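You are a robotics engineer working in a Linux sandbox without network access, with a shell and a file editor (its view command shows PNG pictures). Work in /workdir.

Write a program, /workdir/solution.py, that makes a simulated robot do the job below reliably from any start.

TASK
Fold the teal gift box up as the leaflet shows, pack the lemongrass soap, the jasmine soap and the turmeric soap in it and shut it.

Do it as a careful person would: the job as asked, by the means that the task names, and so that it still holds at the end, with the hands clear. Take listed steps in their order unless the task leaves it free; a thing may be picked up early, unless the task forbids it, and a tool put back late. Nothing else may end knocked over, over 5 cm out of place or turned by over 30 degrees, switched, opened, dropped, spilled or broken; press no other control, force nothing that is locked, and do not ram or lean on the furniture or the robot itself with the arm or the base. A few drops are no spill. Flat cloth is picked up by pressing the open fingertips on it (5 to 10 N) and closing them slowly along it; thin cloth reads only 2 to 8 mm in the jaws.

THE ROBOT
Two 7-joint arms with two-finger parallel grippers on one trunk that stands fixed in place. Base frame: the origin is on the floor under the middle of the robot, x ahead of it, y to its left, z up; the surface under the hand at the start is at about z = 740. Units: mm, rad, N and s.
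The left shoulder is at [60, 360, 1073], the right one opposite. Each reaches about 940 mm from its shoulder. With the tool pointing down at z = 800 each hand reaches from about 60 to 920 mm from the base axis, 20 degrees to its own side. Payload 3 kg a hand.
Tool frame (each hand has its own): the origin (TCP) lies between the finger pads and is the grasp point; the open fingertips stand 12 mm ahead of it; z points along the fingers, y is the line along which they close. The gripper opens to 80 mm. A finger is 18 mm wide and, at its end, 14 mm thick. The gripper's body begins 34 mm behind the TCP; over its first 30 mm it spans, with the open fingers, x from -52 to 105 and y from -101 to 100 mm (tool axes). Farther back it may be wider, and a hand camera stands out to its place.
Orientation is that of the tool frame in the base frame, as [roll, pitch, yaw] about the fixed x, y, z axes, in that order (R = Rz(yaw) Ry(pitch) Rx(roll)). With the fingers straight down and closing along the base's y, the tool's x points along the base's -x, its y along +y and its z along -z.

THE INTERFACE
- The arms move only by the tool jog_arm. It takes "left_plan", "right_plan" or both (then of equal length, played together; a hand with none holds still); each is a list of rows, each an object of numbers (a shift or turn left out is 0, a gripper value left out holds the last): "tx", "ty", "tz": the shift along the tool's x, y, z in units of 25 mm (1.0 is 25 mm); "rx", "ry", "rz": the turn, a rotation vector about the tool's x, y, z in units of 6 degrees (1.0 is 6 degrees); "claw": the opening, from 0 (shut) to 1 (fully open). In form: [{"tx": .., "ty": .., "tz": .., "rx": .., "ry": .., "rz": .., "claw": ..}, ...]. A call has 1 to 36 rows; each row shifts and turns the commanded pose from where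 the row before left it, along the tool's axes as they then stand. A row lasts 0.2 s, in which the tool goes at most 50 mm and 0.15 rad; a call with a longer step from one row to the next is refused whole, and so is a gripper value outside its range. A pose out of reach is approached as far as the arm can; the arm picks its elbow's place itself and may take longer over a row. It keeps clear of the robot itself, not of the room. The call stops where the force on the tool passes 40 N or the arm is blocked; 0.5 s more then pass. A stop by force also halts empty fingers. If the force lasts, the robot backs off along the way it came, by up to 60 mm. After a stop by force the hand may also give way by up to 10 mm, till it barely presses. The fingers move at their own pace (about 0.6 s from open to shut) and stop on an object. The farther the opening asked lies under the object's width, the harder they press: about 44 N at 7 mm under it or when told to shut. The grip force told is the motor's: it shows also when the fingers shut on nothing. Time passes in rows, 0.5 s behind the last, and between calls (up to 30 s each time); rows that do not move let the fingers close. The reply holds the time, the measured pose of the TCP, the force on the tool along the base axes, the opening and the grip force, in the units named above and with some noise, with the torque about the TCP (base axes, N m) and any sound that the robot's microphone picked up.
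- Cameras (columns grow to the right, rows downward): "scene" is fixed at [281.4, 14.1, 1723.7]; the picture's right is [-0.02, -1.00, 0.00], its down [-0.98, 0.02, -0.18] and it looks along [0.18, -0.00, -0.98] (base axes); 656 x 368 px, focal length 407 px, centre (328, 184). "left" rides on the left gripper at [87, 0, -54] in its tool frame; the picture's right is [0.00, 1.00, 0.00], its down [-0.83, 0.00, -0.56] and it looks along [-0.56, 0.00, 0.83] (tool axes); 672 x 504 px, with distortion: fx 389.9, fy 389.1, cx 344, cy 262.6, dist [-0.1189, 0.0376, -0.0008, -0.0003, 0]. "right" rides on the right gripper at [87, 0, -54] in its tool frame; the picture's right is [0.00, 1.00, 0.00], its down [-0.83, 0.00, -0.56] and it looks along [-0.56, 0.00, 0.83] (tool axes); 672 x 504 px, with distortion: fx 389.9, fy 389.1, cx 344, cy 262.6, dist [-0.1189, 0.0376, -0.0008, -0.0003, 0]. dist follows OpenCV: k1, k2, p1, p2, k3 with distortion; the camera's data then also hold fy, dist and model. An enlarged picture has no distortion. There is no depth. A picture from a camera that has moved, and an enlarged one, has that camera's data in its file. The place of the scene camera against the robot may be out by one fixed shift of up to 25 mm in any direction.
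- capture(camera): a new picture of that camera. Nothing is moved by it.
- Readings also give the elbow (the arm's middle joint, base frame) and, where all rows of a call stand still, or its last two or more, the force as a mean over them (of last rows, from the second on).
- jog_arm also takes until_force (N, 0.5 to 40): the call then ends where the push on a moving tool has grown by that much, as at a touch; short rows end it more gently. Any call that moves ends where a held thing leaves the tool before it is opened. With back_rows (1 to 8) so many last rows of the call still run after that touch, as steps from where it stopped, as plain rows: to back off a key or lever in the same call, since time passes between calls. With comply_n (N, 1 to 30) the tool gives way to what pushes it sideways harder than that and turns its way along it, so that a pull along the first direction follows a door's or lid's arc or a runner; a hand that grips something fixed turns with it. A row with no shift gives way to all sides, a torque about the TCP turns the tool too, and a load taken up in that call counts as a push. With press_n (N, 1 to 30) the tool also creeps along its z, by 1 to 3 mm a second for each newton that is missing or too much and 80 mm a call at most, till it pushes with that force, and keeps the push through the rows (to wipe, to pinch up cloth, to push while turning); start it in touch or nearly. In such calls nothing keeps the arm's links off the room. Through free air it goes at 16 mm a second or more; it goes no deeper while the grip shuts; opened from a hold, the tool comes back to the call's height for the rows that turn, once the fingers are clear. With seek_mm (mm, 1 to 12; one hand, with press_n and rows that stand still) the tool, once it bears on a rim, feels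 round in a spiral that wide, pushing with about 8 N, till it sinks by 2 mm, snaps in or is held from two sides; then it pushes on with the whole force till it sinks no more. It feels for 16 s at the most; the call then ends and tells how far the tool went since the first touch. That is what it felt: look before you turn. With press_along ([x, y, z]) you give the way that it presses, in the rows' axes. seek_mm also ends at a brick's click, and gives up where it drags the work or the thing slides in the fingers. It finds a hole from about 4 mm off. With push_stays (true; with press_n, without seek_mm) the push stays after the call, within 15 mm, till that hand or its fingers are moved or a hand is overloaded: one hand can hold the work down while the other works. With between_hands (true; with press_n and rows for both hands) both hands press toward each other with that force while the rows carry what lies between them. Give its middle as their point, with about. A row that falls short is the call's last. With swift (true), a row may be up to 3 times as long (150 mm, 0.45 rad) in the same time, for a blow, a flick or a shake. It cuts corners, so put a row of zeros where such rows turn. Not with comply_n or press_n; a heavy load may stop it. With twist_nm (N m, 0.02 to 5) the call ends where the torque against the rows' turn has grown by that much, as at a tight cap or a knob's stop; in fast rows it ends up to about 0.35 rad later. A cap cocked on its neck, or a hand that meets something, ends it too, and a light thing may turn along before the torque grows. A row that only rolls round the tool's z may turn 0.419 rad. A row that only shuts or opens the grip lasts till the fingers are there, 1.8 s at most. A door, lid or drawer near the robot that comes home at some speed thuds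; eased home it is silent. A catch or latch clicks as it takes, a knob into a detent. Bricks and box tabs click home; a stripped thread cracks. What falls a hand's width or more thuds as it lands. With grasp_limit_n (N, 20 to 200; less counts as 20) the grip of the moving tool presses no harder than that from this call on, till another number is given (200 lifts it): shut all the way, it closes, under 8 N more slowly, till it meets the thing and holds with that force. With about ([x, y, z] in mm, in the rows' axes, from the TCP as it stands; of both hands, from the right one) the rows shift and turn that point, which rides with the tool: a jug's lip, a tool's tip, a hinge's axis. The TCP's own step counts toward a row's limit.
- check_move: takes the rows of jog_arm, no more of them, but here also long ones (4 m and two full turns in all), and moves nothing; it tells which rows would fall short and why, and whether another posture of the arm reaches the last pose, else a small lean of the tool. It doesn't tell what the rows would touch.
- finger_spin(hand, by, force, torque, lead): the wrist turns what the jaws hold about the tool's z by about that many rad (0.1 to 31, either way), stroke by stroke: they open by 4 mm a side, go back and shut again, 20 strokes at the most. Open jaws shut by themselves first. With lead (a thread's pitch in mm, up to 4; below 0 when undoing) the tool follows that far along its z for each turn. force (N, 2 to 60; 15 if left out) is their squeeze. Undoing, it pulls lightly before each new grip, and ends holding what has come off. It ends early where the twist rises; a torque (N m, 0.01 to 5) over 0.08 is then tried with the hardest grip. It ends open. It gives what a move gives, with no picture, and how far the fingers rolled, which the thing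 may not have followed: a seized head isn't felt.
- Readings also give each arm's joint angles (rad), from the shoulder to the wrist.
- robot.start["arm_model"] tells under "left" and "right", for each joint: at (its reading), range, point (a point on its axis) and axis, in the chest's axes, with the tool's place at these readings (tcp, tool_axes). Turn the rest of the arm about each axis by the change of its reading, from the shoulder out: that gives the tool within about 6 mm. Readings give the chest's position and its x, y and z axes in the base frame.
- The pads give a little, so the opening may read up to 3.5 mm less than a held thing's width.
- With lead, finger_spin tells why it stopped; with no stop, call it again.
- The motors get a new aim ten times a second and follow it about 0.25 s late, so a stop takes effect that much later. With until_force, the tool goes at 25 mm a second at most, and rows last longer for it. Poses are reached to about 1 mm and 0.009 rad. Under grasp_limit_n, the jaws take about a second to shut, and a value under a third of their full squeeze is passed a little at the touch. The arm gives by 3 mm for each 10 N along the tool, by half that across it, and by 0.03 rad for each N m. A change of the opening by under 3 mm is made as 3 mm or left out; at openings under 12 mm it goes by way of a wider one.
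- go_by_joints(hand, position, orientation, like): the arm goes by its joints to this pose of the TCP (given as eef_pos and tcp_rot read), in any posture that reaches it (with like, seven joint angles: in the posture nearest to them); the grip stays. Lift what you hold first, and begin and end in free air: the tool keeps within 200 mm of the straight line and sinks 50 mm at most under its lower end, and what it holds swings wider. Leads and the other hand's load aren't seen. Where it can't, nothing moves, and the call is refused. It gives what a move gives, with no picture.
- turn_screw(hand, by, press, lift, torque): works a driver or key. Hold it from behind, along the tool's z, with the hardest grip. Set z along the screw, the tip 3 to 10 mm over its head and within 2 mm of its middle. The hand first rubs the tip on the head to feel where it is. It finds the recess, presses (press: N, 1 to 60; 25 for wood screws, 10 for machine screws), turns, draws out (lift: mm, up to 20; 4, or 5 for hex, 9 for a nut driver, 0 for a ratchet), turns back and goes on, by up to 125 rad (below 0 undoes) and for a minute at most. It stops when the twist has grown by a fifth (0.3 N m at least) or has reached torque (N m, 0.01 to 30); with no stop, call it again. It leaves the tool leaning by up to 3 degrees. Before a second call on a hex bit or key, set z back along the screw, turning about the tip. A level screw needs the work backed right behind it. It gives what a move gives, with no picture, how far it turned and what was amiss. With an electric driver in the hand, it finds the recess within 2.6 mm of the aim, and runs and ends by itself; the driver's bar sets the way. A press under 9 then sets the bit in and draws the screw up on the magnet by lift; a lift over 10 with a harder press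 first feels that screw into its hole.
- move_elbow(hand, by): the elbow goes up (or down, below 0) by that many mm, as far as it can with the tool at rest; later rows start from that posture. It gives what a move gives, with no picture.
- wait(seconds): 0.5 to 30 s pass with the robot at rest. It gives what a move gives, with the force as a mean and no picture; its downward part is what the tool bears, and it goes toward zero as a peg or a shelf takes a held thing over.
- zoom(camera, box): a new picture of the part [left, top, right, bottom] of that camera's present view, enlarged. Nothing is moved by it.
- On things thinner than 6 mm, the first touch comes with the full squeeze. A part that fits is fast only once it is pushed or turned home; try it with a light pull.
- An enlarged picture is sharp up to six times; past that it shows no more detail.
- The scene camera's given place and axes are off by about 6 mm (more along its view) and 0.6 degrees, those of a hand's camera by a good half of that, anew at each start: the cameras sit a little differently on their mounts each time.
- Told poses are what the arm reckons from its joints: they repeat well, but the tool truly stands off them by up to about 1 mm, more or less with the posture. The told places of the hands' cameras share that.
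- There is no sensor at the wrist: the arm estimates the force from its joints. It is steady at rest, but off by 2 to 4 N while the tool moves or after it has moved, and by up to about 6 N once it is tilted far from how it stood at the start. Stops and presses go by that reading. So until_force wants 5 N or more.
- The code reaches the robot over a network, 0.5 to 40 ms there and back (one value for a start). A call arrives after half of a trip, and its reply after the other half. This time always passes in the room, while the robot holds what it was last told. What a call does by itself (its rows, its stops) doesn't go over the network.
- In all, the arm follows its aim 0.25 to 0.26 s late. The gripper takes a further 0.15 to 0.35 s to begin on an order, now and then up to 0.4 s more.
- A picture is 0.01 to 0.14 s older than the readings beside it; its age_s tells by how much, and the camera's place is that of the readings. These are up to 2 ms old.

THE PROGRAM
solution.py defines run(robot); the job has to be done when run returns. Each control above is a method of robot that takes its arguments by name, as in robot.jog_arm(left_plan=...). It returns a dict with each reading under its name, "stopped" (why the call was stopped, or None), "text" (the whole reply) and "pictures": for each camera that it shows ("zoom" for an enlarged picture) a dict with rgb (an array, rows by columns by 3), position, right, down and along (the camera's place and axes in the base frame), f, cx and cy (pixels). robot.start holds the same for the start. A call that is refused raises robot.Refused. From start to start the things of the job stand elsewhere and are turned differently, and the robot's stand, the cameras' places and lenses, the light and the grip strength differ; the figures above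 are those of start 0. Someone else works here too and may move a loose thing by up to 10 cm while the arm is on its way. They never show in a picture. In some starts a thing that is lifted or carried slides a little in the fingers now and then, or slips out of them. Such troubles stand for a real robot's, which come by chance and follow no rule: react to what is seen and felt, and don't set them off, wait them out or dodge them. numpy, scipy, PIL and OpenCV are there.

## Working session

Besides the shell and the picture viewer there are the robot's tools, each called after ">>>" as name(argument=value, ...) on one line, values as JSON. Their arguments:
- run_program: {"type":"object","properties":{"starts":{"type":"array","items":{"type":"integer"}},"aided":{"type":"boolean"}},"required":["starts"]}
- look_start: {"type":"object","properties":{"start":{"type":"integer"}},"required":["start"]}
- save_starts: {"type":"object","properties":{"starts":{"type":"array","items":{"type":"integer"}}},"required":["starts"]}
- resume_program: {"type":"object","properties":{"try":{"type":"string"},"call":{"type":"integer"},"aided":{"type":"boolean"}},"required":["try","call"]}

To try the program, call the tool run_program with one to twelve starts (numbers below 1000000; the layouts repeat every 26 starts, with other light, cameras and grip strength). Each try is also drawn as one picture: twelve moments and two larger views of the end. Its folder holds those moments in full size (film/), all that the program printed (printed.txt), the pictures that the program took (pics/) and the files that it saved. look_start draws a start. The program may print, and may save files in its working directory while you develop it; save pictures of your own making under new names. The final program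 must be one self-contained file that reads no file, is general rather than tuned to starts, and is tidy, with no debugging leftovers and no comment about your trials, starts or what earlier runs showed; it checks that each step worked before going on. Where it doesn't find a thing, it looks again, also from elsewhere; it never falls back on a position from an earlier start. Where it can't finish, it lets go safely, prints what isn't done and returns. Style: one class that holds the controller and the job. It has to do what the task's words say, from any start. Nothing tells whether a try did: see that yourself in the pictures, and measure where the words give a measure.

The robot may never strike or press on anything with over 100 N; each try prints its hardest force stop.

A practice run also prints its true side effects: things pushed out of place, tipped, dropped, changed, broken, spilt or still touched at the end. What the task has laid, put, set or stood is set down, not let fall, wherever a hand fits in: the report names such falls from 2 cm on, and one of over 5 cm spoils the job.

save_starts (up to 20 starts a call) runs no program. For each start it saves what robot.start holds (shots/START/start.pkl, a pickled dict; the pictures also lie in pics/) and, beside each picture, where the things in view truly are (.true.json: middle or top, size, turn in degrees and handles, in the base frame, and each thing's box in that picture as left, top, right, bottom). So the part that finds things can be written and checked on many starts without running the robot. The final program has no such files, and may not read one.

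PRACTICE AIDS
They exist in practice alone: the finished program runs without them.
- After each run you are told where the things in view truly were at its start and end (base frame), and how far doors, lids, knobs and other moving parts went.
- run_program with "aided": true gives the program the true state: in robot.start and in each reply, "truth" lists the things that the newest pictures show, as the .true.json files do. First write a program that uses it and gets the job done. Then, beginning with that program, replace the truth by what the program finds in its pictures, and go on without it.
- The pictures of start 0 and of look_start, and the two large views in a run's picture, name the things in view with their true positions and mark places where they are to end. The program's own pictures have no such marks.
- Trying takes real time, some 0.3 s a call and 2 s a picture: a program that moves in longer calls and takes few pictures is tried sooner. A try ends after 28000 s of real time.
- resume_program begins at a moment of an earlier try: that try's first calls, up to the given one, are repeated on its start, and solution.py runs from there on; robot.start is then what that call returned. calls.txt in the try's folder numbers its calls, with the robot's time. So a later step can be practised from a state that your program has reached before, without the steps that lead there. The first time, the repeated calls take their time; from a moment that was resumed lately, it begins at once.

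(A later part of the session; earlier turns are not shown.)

View /tmp/v.png

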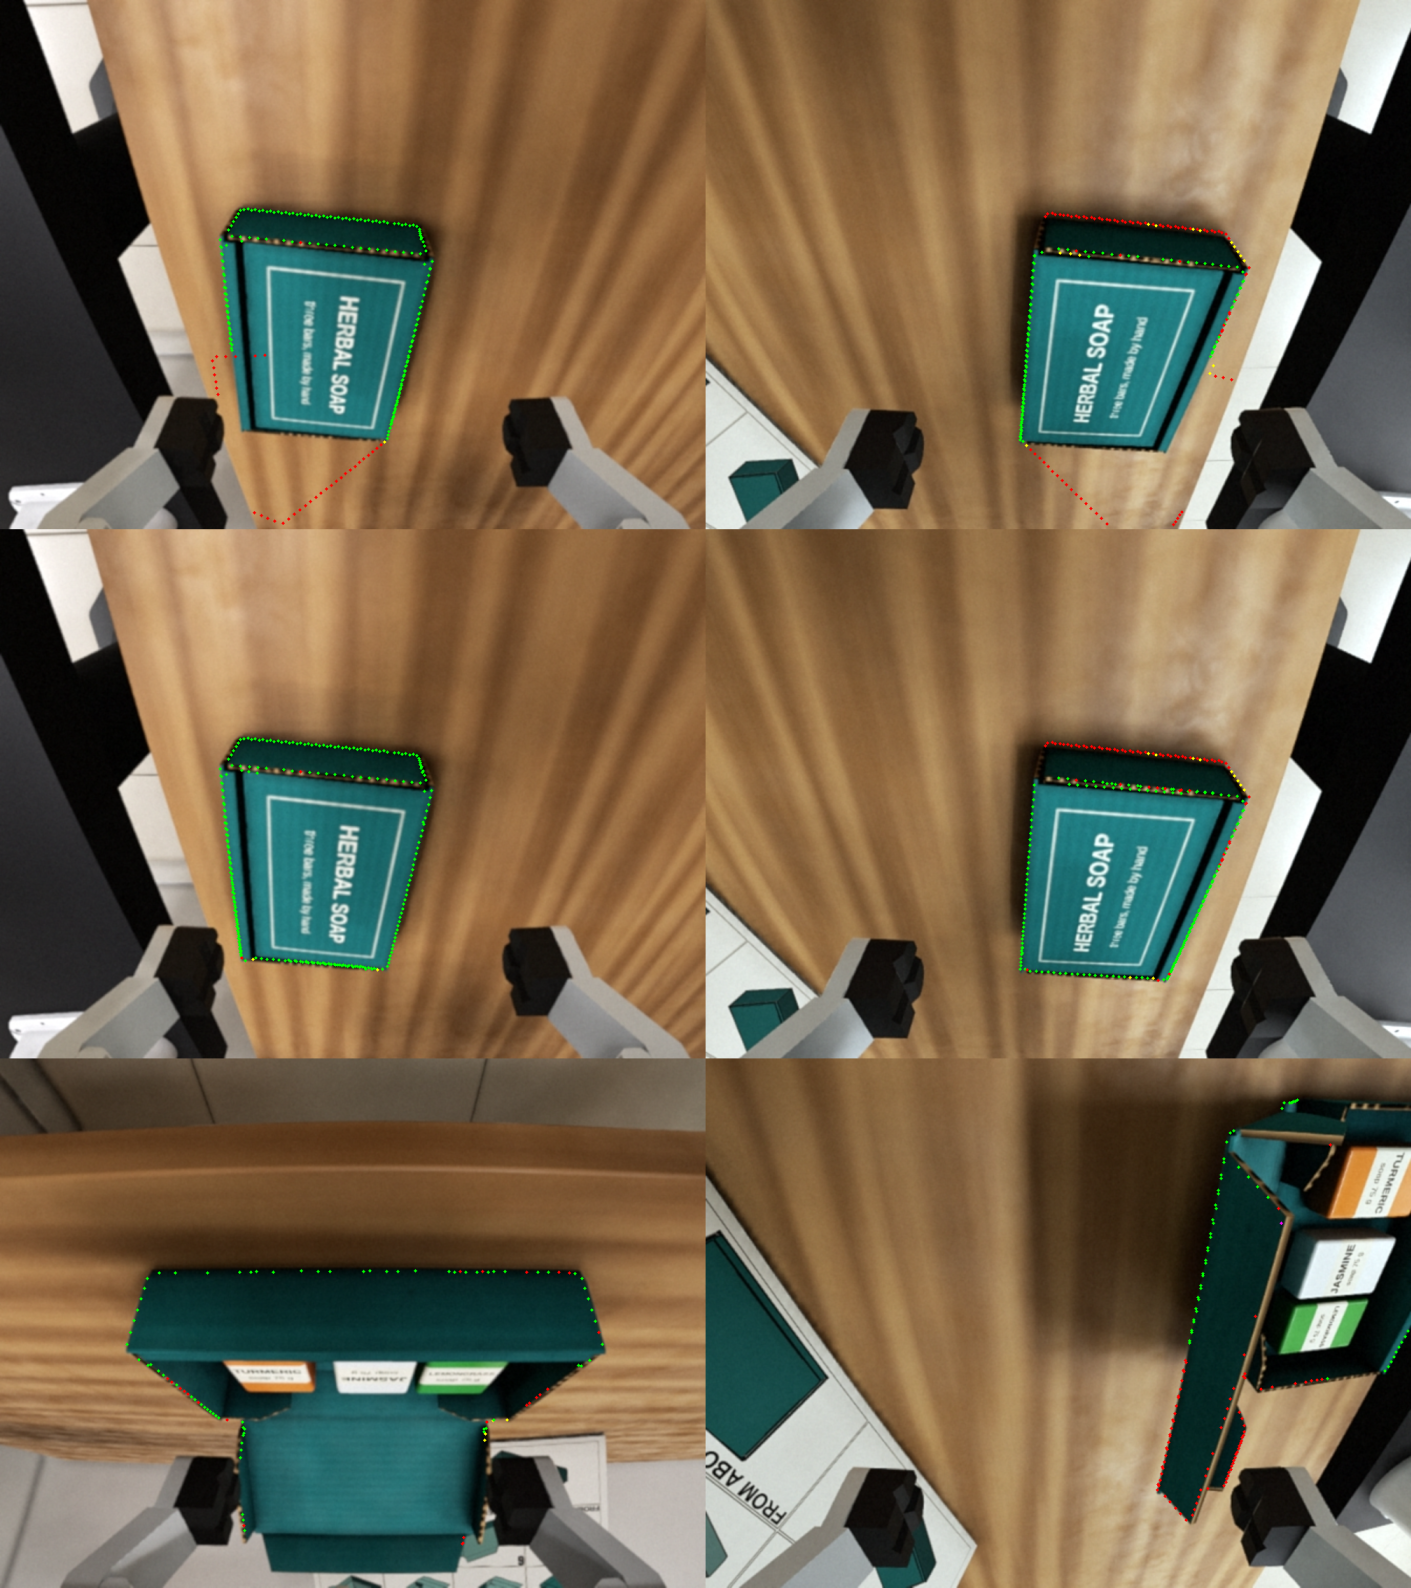

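```bash
cd /workdir; wc -l src/job.py; sed -n 1,420p src/job.py
```

```text
1221 src/job.py
"""Fold the teal gift box, pack the three soaps into it and shut it.

Lengths are in mm and angles in degrees.  The box's frame has its origin under the middle
of the box's floor, u towards the lid, v to the left and z up from the table.  A hand's pose
is (x, y, z, azimuth, lean x, lean y): the middle of its fingertips, the direction in which
its camera stands out, and how far its wrist leans from the vertical.
"""
import re

import cv2
import numpy as np
from scipy.optimize import least_squares, minimize
from scipy.spatial.transform import Rotation

TABLE = 740.0
BOARD = 3.0             # thickness of the card
TIP = 12.4              # from the TCP to the fingertips
FINGER = 13.5           # thickness of a fingertip
SPRING = 3.1            # N for each mm that the arm is told to sink into something firm
SIDE = {"left": 1, "right": -1}
OTHER = {"left": "right", "right": "left"}
BASE = (0.0, 0.0, 0.0)  # the base frame as a place (x, y, yaw)
STILL = {}

# The flat blank.  Each panel has a parent and a convex outline whose first edge is its crease.
PANELS = {
    "floor": (None, [(-61.5, -96.5), (61.5, -96.5), (61.5, 96.5), (-61.5, 96.5)]),
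    "front wall": ("floor", [(-61.5, -98), (-61.5, 98), (-100.5, 98), (-100.5, -98)]),
    "wall top": ("front wall", [(-100.5, -93.5), (-100.5, 93.5), (-107.5, 93.5), (-107.5, -93.5)]),
    "inner wall": ("wall top", [(-107.5, -93.5), (-107.5, 93.5), (-144, 90.5), (-144, -90.5)]),
    "back wall": ("floor", [(61.5, -96.5), (61.5, 96.5), (100.5, 96.5), (100.5, -96.5)]),
    "lid": ("back wall", [(100.5, -92), (100.5, 92), (213.5, 92), (213.5, -92)]),
    "flap": ("lid", [(213.5, -86), (213.5, 86), (243, 75.5), (243, -75.5)]),
}
PAIRED_PANELS = {
    "{} side": ("floor", [(-58.5, 96.5), (58.5, 96.5), (58.5, 135.5), (-58.5, 135.5)]),
    "{} front ear": ("{} side", [(-58.2, 100), (-58.2, 133.5), (-87.7, 133.5), (-107.7, 124), (-107.7, 100)]),
    "{} back ear": ("{} side", [(58.2, 100), (58.2, 133.5), (85.2, 133.5), (105.2, 124), (105.2, 100)]),
    "{} wing": ("lid", [(108, 92), (208, 92), (195, 122.5), (142, 122.5), (130, 116.5), (120.5, 110),
                        (113, 103), (109, 97)]),
    "{} tab": ("inner wall", [(-144, 36), (-144, 69), (-147, 67.5), (-147, 37.5)]),
}
PANELS.update({name.format(hand): (parent.format(hand), [(u, sign * v) for u, v in outline])
               for hand, sign in SIDE.items() for name, (parent, outline) in PAIRED_PANELS.items()})
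MIDDLE = 48.0           # u of the flat blank's middle

# Kinds of pixel and their colours as (ln red/green, ln blue/green).
WOOD, TEAL, WHITE, GREEN, ORANGE, DARK, HIDDEN = range(7)
COLOURS = np.array([(0.36, -0.54), (-0.95, 0.0), (0.03, -0.07), (-0.8, -0.95), (0.62, -1.15)], np.float32)

# Each soap's colour and the v of its place in the box, in the order of packing.
SOAPS = {"lemongrass": (GREEN, 54.0), "jasmine": (WHITE, 0.0), "turmeric": (ORANGE, -54.0)}
SOAP_U = 3.0
SOAP_LENGTH, SOAP_WIDTH, SOAP_HEIGHT, SOAP_BAND = 68.0, 44.0, 24.0, 26.0

# Card springs back, so a crease is bent beyond its angle.  For each kind of panel: the angle
# that it should keep, how much less will do, and how far it is bent at first and at most.
CREASES = {"side": (86, 5, 159, 168), "ear": (86, 14, 146, 148), "wing": (95, 7, 165, 174),
           "flap": (54, 12, 112, 140), "wall": (47, 12, 92, 92)}
KEPT = 0.66             # the share of any further bending that a crease keeps

# The shapes in which the front wall and the lid come to rest, from flat to finished.
FRONT_STATES = [dict(zip(("front wall", "wall top", "inner wall"), angles)) for angles in (
    (0, 0, 0), (14, 0, 0), (30, 3, 2), (50, 20, 5), (50, 38, 12), (50, 55, 28), (40, 55, 45), (50, 55, 62), (90, 87, 92))]
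LID_STATES = [{"back wall": wall, "lid": lid, "flap": 88 if lid > 85 else 54}
              for wall in (40, 48, 56, 88) for lid in range(0, 97, 8)]

# The hand's outermost points: along its azimuth, across it, and over the fingertips.
HAND = np.array([(x, sign * y, z) for x, y, z in ((107, 15, 60), (19, 101, 46), (-19, 101, 46), (-53, 17, 55), (0, 54, 0))
                 for sign in (1, -1)])


def ray(angle):
    """The unit vector in a plane at this angle."""
    return np.array([np.cos(np.radians(angle)), np.sin(np.radians(angle))])


def wrap(angle, period=360):
    return (angle + period / 2) % period - period / 2


def turned(vector):
    """The rotation matrix of a rotation vector in degrees."""
    return Rotation.from_rotvec(np.radians(vector)).as_matrix()


def unit(vectors):
    return vectors / np.linalg.norm(vectors, axis=-1, keepdims=True)


def placed(place, points):
    """Points (u, v) of the frame at place (x, y, yaw), in the base frame."""
    return np.asarray(points, float) @ turned((0, 0, place[2]))[:2, :2].T + place[:2]


def within(place, points):
    """Points (x, y) of the base frame, in the frame at place."""
    return (np.asarray(points, float) - place[:2]) @ turned((0, 0, place[2]))[:2, :2]


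def attitude(pose):
    """The tool's axes at a pose."""
    return turned((-pose[5], pose[4], 0)) @ turned((0, 0, pose[3])) @ np.diag([1.0, -1.0, -1.0])


def on_lid(wall, lid, along, out=BOARD / 2):
    """The (u, z) of a point on the lid's outside, at these angles of the back wall and the lid."""
    return (61.5, BOARD / 2) + 39 * ray(wall) + along * ray(wall + lid) + out * ray(wall + lid - 90)


class GiftBoxJob:
    def __init__(self, robot):
        self.robot = robot
        self.troubles = (RuntimeError, robot.Refused)
        self.reading = robot.start
        self.arm_model = robot.start["arm_model"]
        self.split = np.zeros(2)                              # how far each arm truly stands off the mean of both
        self.aim = {hand: self.pose(hand) for hand in SIDE}
        self.mount = {hand: np.zeros(6) for hand in SIDE}     # each hand camera's shift and turn
        self.calibrated = False
        self.front_edge = None                                # x of the table's near edge
        self.far_edge = None                                  # (y, x) along the far end of the free table
        self.place = np.zeros(3)                              # the box's (x, y, yaw)
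        self.angle = dict.fromkeys(PANELS, 0.0)
        self.creased = []                                     # the panels whose angles are followed
        self.bend = {kind: crease[2] for kind, crease in CREASES.items()}
        self.clicks = 0
        self.soaps = {}                                       # each soap's (x, y, yaw)
        self.packed = []
        self.load = None                                      # the hand that holds a soap, and where it took it
        self.build_model()

    # ------------------------------------------------------------------ moving

    def pose(self, hand):
        """The hand's measured pose."""
        axes = Rotation.from_euler("xyz", self.reading[hand + "_tcp_rot"]).as_matrix()
        tip = np.array(self.reading[hand + "_eef_pos"]) + TIP * axes[:, 2] + (*(SIDE[hand] * self.split), -TABLE)
        tilt = np.degrees(np.arccos(np.clip(-axes[2, 2], -1, 1)))
        lean = -tilt * axes[:2, 2] / max(np.hypot(*axes[:2, 2]), 1e-9)
        across = turned((lean[1], -lean[0], 0)) @ axes[:, 0]
        middle = 135 * SIDE[hand]
        return np.array([*tip, middle + wrap(np.degrees(np.arctan2(across[1], across[0])) - middle), *lean])

    def to(self, u, v, z, azimuth, lean=(0, 0), pace=35, claw=None, frame=None):
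        """A step to a pose in the box's frame or in another, at so many mm a row."""
        frame = self.place if frame is None else frame
        pose = np.array([*placed(frame, (u, v)), z, azimuth + frame[2], *placed((0, 0, frame[2]), lean)])
        return {"pose": pose, "pace": pace, "claw": claw}

    @staticmethod
    def shifted(step, by, **changes):
        """The step, shifted along the base's axes."""
        return {**step, "pose": step["pose"] + np.r_[by, 0, 0, 0], **changes}

    def spread(self, hand, steps):
        """Steps as one pose and opening for each row."""
        rows, last = [], self.aim[hand]
        for step in steps:
            pose = step.get("pose", last)
            change = pose - last
            turn = abs(change[3]) + np.hypot(*change[4:])
            count = int(np.ceil(max(1, np.linalg.norm(change[:3]) / step.get("pace", 35), turn / 8) - 1e-6))
            rows += [{"pose": last + change * (i + 1) / count, "claw": step.get("claw")} for i in range(count)]
            last = pose
        return rows

    def plan(self, hand, rows):
        """Rows of poses as jog_arm takes them; the hand's aim follows."""
        plan = []
        for row in rows:
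            before, after = attitude(self.aim[hand]), attitude(row["pose"])
            shift = row["pose"][:3] - self.aim[hand][:3] - TIP * (after[:, 2] - before[:, 2])
            turn = np.degrees(Rotation.from_matrix(before.T @ after).as_rotvec())
            values = zip(("tx", "ty", "tz", "rx", "ry", "rz"), [*(before.T @ shift / 25), *(turn / 6)])
            plan.append({key: float(value) for key, value in values if abs(value) > 1e-7})
            if row["claw"] is not None:
                plan[-1]["claw"] = row["claw"] / 80
            self.aim[hand] = row["pose"]
        return plan

    def move(self, steps, may_stop=False, **options):
        """Play the steps of one hand or of both together.

        A stop is an error unless may_stop is set; then its reason is returned.
        """
        while any(steps.values()):
            rows = {hand: self.spread(hand, path) for hand, path in steps.items()}
            count = min(36, max(map(len, rows.values())))
            plans = {hand + "_plan": (self.plan(hand, path[:count]) + [{}] * count)[:count]
                     for hand, path in rows.items()}
            self.reading = self.robot.jog_arm(**plans, **options)
            self.clicks += "".join(re.findall(r"heard:.*", self.reading["text"])).count("click")
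            stop = self.reading["stopped"] or ("out of reach" in self.reading["text"] and "a pose is out of reach")
            if stop:
                self.aim.update({hand: self.pose(hand) for hand in rows})
                if may_stop:
                    return stop
                if "held thing" not in stop:
                    raise RuntimeError(stop)
                count = int(re.search(r"row (\d+)", stop).group(1)) - 1
            steps = {hand: path[count:] for hand, path in rows.items()}
        return None

    def go(self, hand, *steps, **options):
        return self.move({hand: steps}, **options)

    def pause(self, seconds):
        self.reading = self.robot.wait(seconds=seconds)

    def ascent(self, hand, height, pace=25):
        """Steps that take the hand straight up, gently at first."""
        here = {"pose": self.aim[hand]}
        climb = height - here["pose"][2]
        return [self.shifted(here, (0, 0, min(climb, 12)), pace=4), self.shifted(here, (0, 0, climb), pace=pace)] * int(climb > 1)

    def rise(self, hand, height, pace=25):
        self.go(hand, *self.ascent(hand, height, pace))

    def approach(self, hand, step, height=110):
        """Bring the hand over a step's pose at a safe height, then down to it."""
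        climb = max(height - step["pose"][2], 0)
        self.go(hand, *self.ascent(hand, step["pose"][2] + climb), self.shifted(step, (0, 0, climb), pace=35))
        if np.linalg.norm((self.aim[hand] - self.pose(hand))[:3]) > 3:
            self.pause(0.5)
            self.aim[hand] = self.pose(hand)
        if climb:
            self.go(hand, self.shifted(step, (0, 0, min(climb, 40)), pace=25), {**step, "pace": 10})

    def land(self, hand, step, force):
        """Set the fingertips slowly on a surface, which they touch at the step's pose, and press."""
        for _ in range(3):
            path = [self.shifted(step, (0, 0, z), pace=pace)
                    for z, pace in ((7, 10), (3, 2), (-1.2, 0.6), (-max(force / SPRING, 1.2), 1.5))]
            stop = self.go(hand, *path, STILL, STILL, may_stop=True)
            if self.pose(hand)[2] > step["pose"][2] + 8:
                break
            if not stop:
                return self.pose(hand)[2]
        raise RuntimeError(f"the {hand} hand finds no footing")

    def arm_shape(self, hand, joints):
        """The TCP, the tool's axes and the elbow's outward swing at these joint angles."""
        model = self.arm_model[hand]
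        axes, origin, points = np.eye(3), np.array(self.reading["chest position"], float), []
        for point, axis, at, joint in zip(np.array(model["point"]), np.array(model["axis"]), model["at"], joints):
            points.append(axes @ point + origin)
            turn = turned(unit(axis) * np.degrees(joint - at))
            origin, axes = origin + axes @ (point - turn @ point), axes @ turn
        reach, elbow = unit(points[4] - points[0]), points[3] - points[0]
        up = unit((0, 0, 1) - reach * reach[2])
        swing = np.degrees(np.arctan2(SIDE[hand] * elbow @ np.cross(up, reach), elbow @ up))
        return axes @ model["tcp"] + origin, axes @ np.array(model["tool_axes"]).T, swing

    def set_elbow(self, hand, y=None):
        """Turn the elbow out for work here and at y near the middle, to keep the forearms apart; else up, clear of the walls."""
        joints = self.reading[hand + "_joint angles"]
        swing = 0 if y is None else np.interp(max(SIDE[hand] * y, SIDE[hand] * self.aim[hand][1]), (140, 300), (46, 0))
        if swing - 15 < self.arm_shape(hand, joints)[2] < max(swing + 5, 18):
            return
        axes = attitude(self.aim[hand])
        tcp = self.aim[hand][:3] - (*(SIDE[hand] * self.split), -TABLE) - TIP * axes[:, 2]

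        def miss(trial):
            position, tool, now = self.arm_shape(hand, trial)
            return np.r_[position - tcp, 200 * Rotation.from_matrix(tool @ axes.T).as_rotvec(), 0.3 * (now - swing)]

        low, high = np.array(self.arm_model[hand]["range"]).T + [[0.1], [-0.1]]
        seed = np.r_[np.array([-0.4, 0.9, 1.0, 0, -1.3, 0]) * swing / 50 + (0, 0, 0, 2.3, 0, 0.8), joints[6]]
        like = least_squares(miss, np.clip(seed, low + 0.01, high - 0.01), bounds=(low, high)).x
        try:
            self.reading = self.robot.go_by_joints(hand=hand, position=tcp.tolist(), like=like.tolist(),
                                                   orientation=Rotation.from_matrix(axes).as_euler("xyz").tolist())
        except self.robot.Refused:
            return
        if self.reading["stopped"]:
            self.aim[hand] = self.pose(hand)
            raise RuntimeError(self.reading["stopped"])

    def stand_by(self):
        """Take both hands to where they wait, high beside the box, with their cameras on it."""
        for hand in sorted(SIDE, key=lambda hand: -self.aim[hand][2]):
            step = self.to(30, SIDE[hand] * 125, 180, SIDE[hand] * 90, claw=80, frame=(*self.place[:2], 0))
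            self.approach(hand, step)
            self.set_elbow(hand, step["pose"][1])

    def stand_back(self, x, ys):
        """Take the hands high up to these ys, where their cameras overlook the table."""
        self.move({hand: self.ascent(hand, 250, 35) for hand in ys})
        for hand in ys:
            self.set_elbow(hand)
        self.move({hand: [self.to(x, y, 400, SIDE[hand] * 90, (0, -SIDE[hand] * 15), claw=80, frame=BASE)]
                   for hand, y in ys.items()})

    def let_go(self):
        """Put back a soap that is still held, open the fingers and lift both hands clear."""
        for hand in SIDE:
            self.aim[hand] = self.pose(hand)
        if self.load and self.holds(self.load[0]):
            hand, origin = self.load
            self.rise(hand, 61)
            self.go(hand, self.shifted(origin, (0, 0, 61 - origin["pose"][2]), pace=20), may_stop=True)
            self.lower(hand, origin)
        self.load = None
        for hand in sorted(SIDE, key=lambda hand: -self.aim[hand][2]):
            for _ in range(3):
                here, width = {"pose": self.aim[hand]}, self.reading[hand + "_grip_width"]
                steps = [self.shifted(here, (0, 0, z), pace=pace, claw=min(80, width + more))
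                         for z, pace, more in ((0, 4, 8), (8, 4, 16), (18, 4, 36), (max(20, 180 - here["pose"][2]), 10, 80))]
                if not self.go(hand, *steps, may_stop=True):
                    break

    # ------------------------------------------------------------------ pictures

    def look(self, hand):
        """A picture from a hand's camera, with the kind of each pixel and its amount of teal."""
        view = dict(self.robot.capture(camera=hand)["pictures"][hand], hand=hand)
        self.sort_pixels(view, self.pose(hand), self.reading[hand + "_grip_width"])
        return view

    def sort_pixels(self, view, pose, opening):
        image = cv2.GaussianBlur(view["rgb"].astype(np.float32), (0, 0), 0.8)
        colour = np.log((image[..., ::2] + 3) / (image[..., 1:2] + 3))
        kind = ((colour[..., None, :] - COLOURS) ** 2).sum(-1).argmin(-1).astype(np.uint8)
        # The lamp's gloss pales a colour but leaves the differences of its parts.
        light = image.sum(-1)
        red, green, blue = np.moveaxis(image, -1, 0)
        warmth, redness = (np.percentile(np.r_[(red - other)[kind == WOOD], 60], 90) for other in (blue, green))
        kind[(kind == WHITE) & (red - blue > 0.47 * warmth)] = WOOD
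        kind[(kind == WHITE) & (np.minimum(green - red, green - blue) > 0.17 * warmth)] = GREEN
        kind[(kind == WHITE) & (blue - red > 0.3 * warmth)] = TEAL
        kind[(kind == WOOD) & (red - green > 1.25 * redness)] = ORANGE
        kind[(light < 45) | ((kind == WHITE) & (light < 0.75 * np.median(light)))] = DARK
        for sign in SIDE.values():
            corners = np.array([(x, sign * (opening / 2 + y), z) for x in (-9.5, 9.5)
                                for y, z in ((-1, 0), (14, 0), (-1, -20), (27, -28), (6, -48), (29, -48))])
            hull = cv2.convexHull(self.project(view, pose[:3] + corners @ attitude(pose).T).astype(np.int32))
            cv2.fillConvexPoly(kind, hull, HIDDEN)
        view.update(kind=kind, teal=image @ np.float32([-0.55, 0.5, 0.5]))

    def camera(self, view):
        """The camera's place over the table and its axes, corrected for how it sits on the hand."""
        hand, axes = view["hand"], np.column_stack([view["right"], view["down"], view["along"]])
        eye = view["position"] + axes @ self.mount[hand][:3] + (*(SIDE[hand] * self.split), -TABLE)
        return eye, axes @ turned(self.mount[hand][3:])

    def project(self, view, points):
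        """The pixels at which points (x, y, z over the table) appear."""
        eye, axes = self.camera(view)
        seen = (points - eye) @ axes
        x, y = np.clip(np.moveaxis(seen[..., :2] / np.maximum(seen[..., 2:], 1), -1, 0), -3, 3)
        k1, k2, p1, p2, k3 = view.get("dist", (0,) * 5)
        r2 = x * x + y * y
        bulge = 1 + r2 * (k1 + r2 * (k2 + r2 * k3))
        x, y = x * bulge + 2 * p1 * x * y + p2 * (r2 + 2 * x * x), y * bulge + 2 * p2 * x * y + p1 * (r2 + 2 * y * y)
        pixels = np.stack([view["f"] * x + view["cx"], view.get("fy", view["f"]) * y + view["cy"]], -1)
        return (pixels - 0.5).astype(np.float32)

    def kinds_at(self, view, points):
        return cv2.remap(view["kind"], self.project(view, points), None, cv2.INTER_NEAREST, borderValue=HIDDEN)

    def chart(self, views, height):
        """The kinds of pixel on a level plane, each from the nearest view that shows it, and the plane's grid."""
        grid = np.stack(np.meshgrid(np.arange(120, 1040, 4.0), np.arange(-620, 621, 4.0), height, indexing="ij"), -1)[:, :, 0]
        kinds = np.array([self.kinds_at(view, grid) for view in views])
        away = np.array([np.linalg.norm(grid - self.camera(view)[0], axis=-1) for view in views])
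        return np.take_along_axis(kinds, (away + 1e4 * (kinds == HIDDEN)).argmin(0)[None], 0)[0], grid

    def overlap(self, views, worths, shapes):
        """The worth of all pixels that some convex shapes cover, and their number."""
        total = area = 0.0
        for view, worth in zip(views, worths):
            canvas = np.zeros(worth.shape, np.uint8)
            for corners in shapes:
                hull = cv2.convexHull(np.round(16 * self.project(view, corners)).astype(np.int32))
                cv2.fillConvexPoly(canvas, hull, 1, shift=4)
            covered = cv2.countNonZero(canvas)
            total += cv2.mean(worth, canvas)[0] * covered
            area += covered
        return total, area

    def match(self, views, worth, shapes_at, seeds, stride):
        """The place near one of the seeds at which a shape's outline best covers its colours, and how well."""
        worths = [cv2.GaussianBlur(np.float32(worth)[view["kind"]], (0, 0), 1.5) for view in views]

        def cost(place):
            return -self.overlap(views, worths, shapes_at(place))[0]

        fits = [minimize(cost, seed, method="Nelder-Mead", options={
            "initial_simplex": seed + np.vstack([np.zeros(3), stride * np.eye(3)]), "xatol": 0.3, "fatol": 20})
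            for seed in sorted(np.array(seeds, float), key=cost)[:4]]
        best = min(fits, key=lambda fit: fit.fun).x
        total, area = self.overlap(views, worths, shapes_at(best))
        return np.array([*best[:2], wrap(best[2])]), total / max(area, 1)

    # ------------------------------------------------------------------ the box's model

    def build_model(self):
        """Each panel's crease, corners and faces, and points along all edges."""
        self.hinge, self.corners, self.faces = {}, {}, {}
        owners, points, tangents, inwards = [], [], [], []
        for index, (name, (_, outline)) in enumerate(PANELS.items()):
            flat = np.array([(u, v, 0.0) for u, v in outline])
            spans = np.roll(flat, -1, 0) - flat
            normals = unit(np.cross(spans, (0, 0, 1)))
            normals *= np.sign(normals[0] @ (flat[0] - flat.mean(0)))
            creases = [np.array(other[:2]) for key, (parent, other) in PANELS.items() if name in (key, parent)]
            folded = [any(np.abs((ends - start[:2]) @ normal[:2]).max() < 0.6
                          and np.linalg.norm(ends[1] - ends[0]) > 0.6 * np.linalg.norm(span) for ends in creases)
                      for start, span, normal in zip(flat, spans, normals)]
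            self.hinge[name] = flat[0] + (0, 0, BOARD / 2), np.cross((0, 0, 1), normals[0])
            self.corners[name] = np.vstack([flat, flat + (0, 0, BOARD)])
            self.faces[name] = (np.vstack([normals, (0, 0, -1), (0, 0, 1)]),
                                np.r_[(normals * flat).sum(1), 0, BOARD], np.r_[folded, True, True])
            for start, span, normal in zip(flat, spans, normals):
                count = max(1, int(np.linalg.norm(span) / 5))
                for share in (np.arange(count) + 0.5) / count:
                    for z in (0, BOARD):
                        owners.append(index)
                        points.append(start + share * span + (0, 0, z))
```

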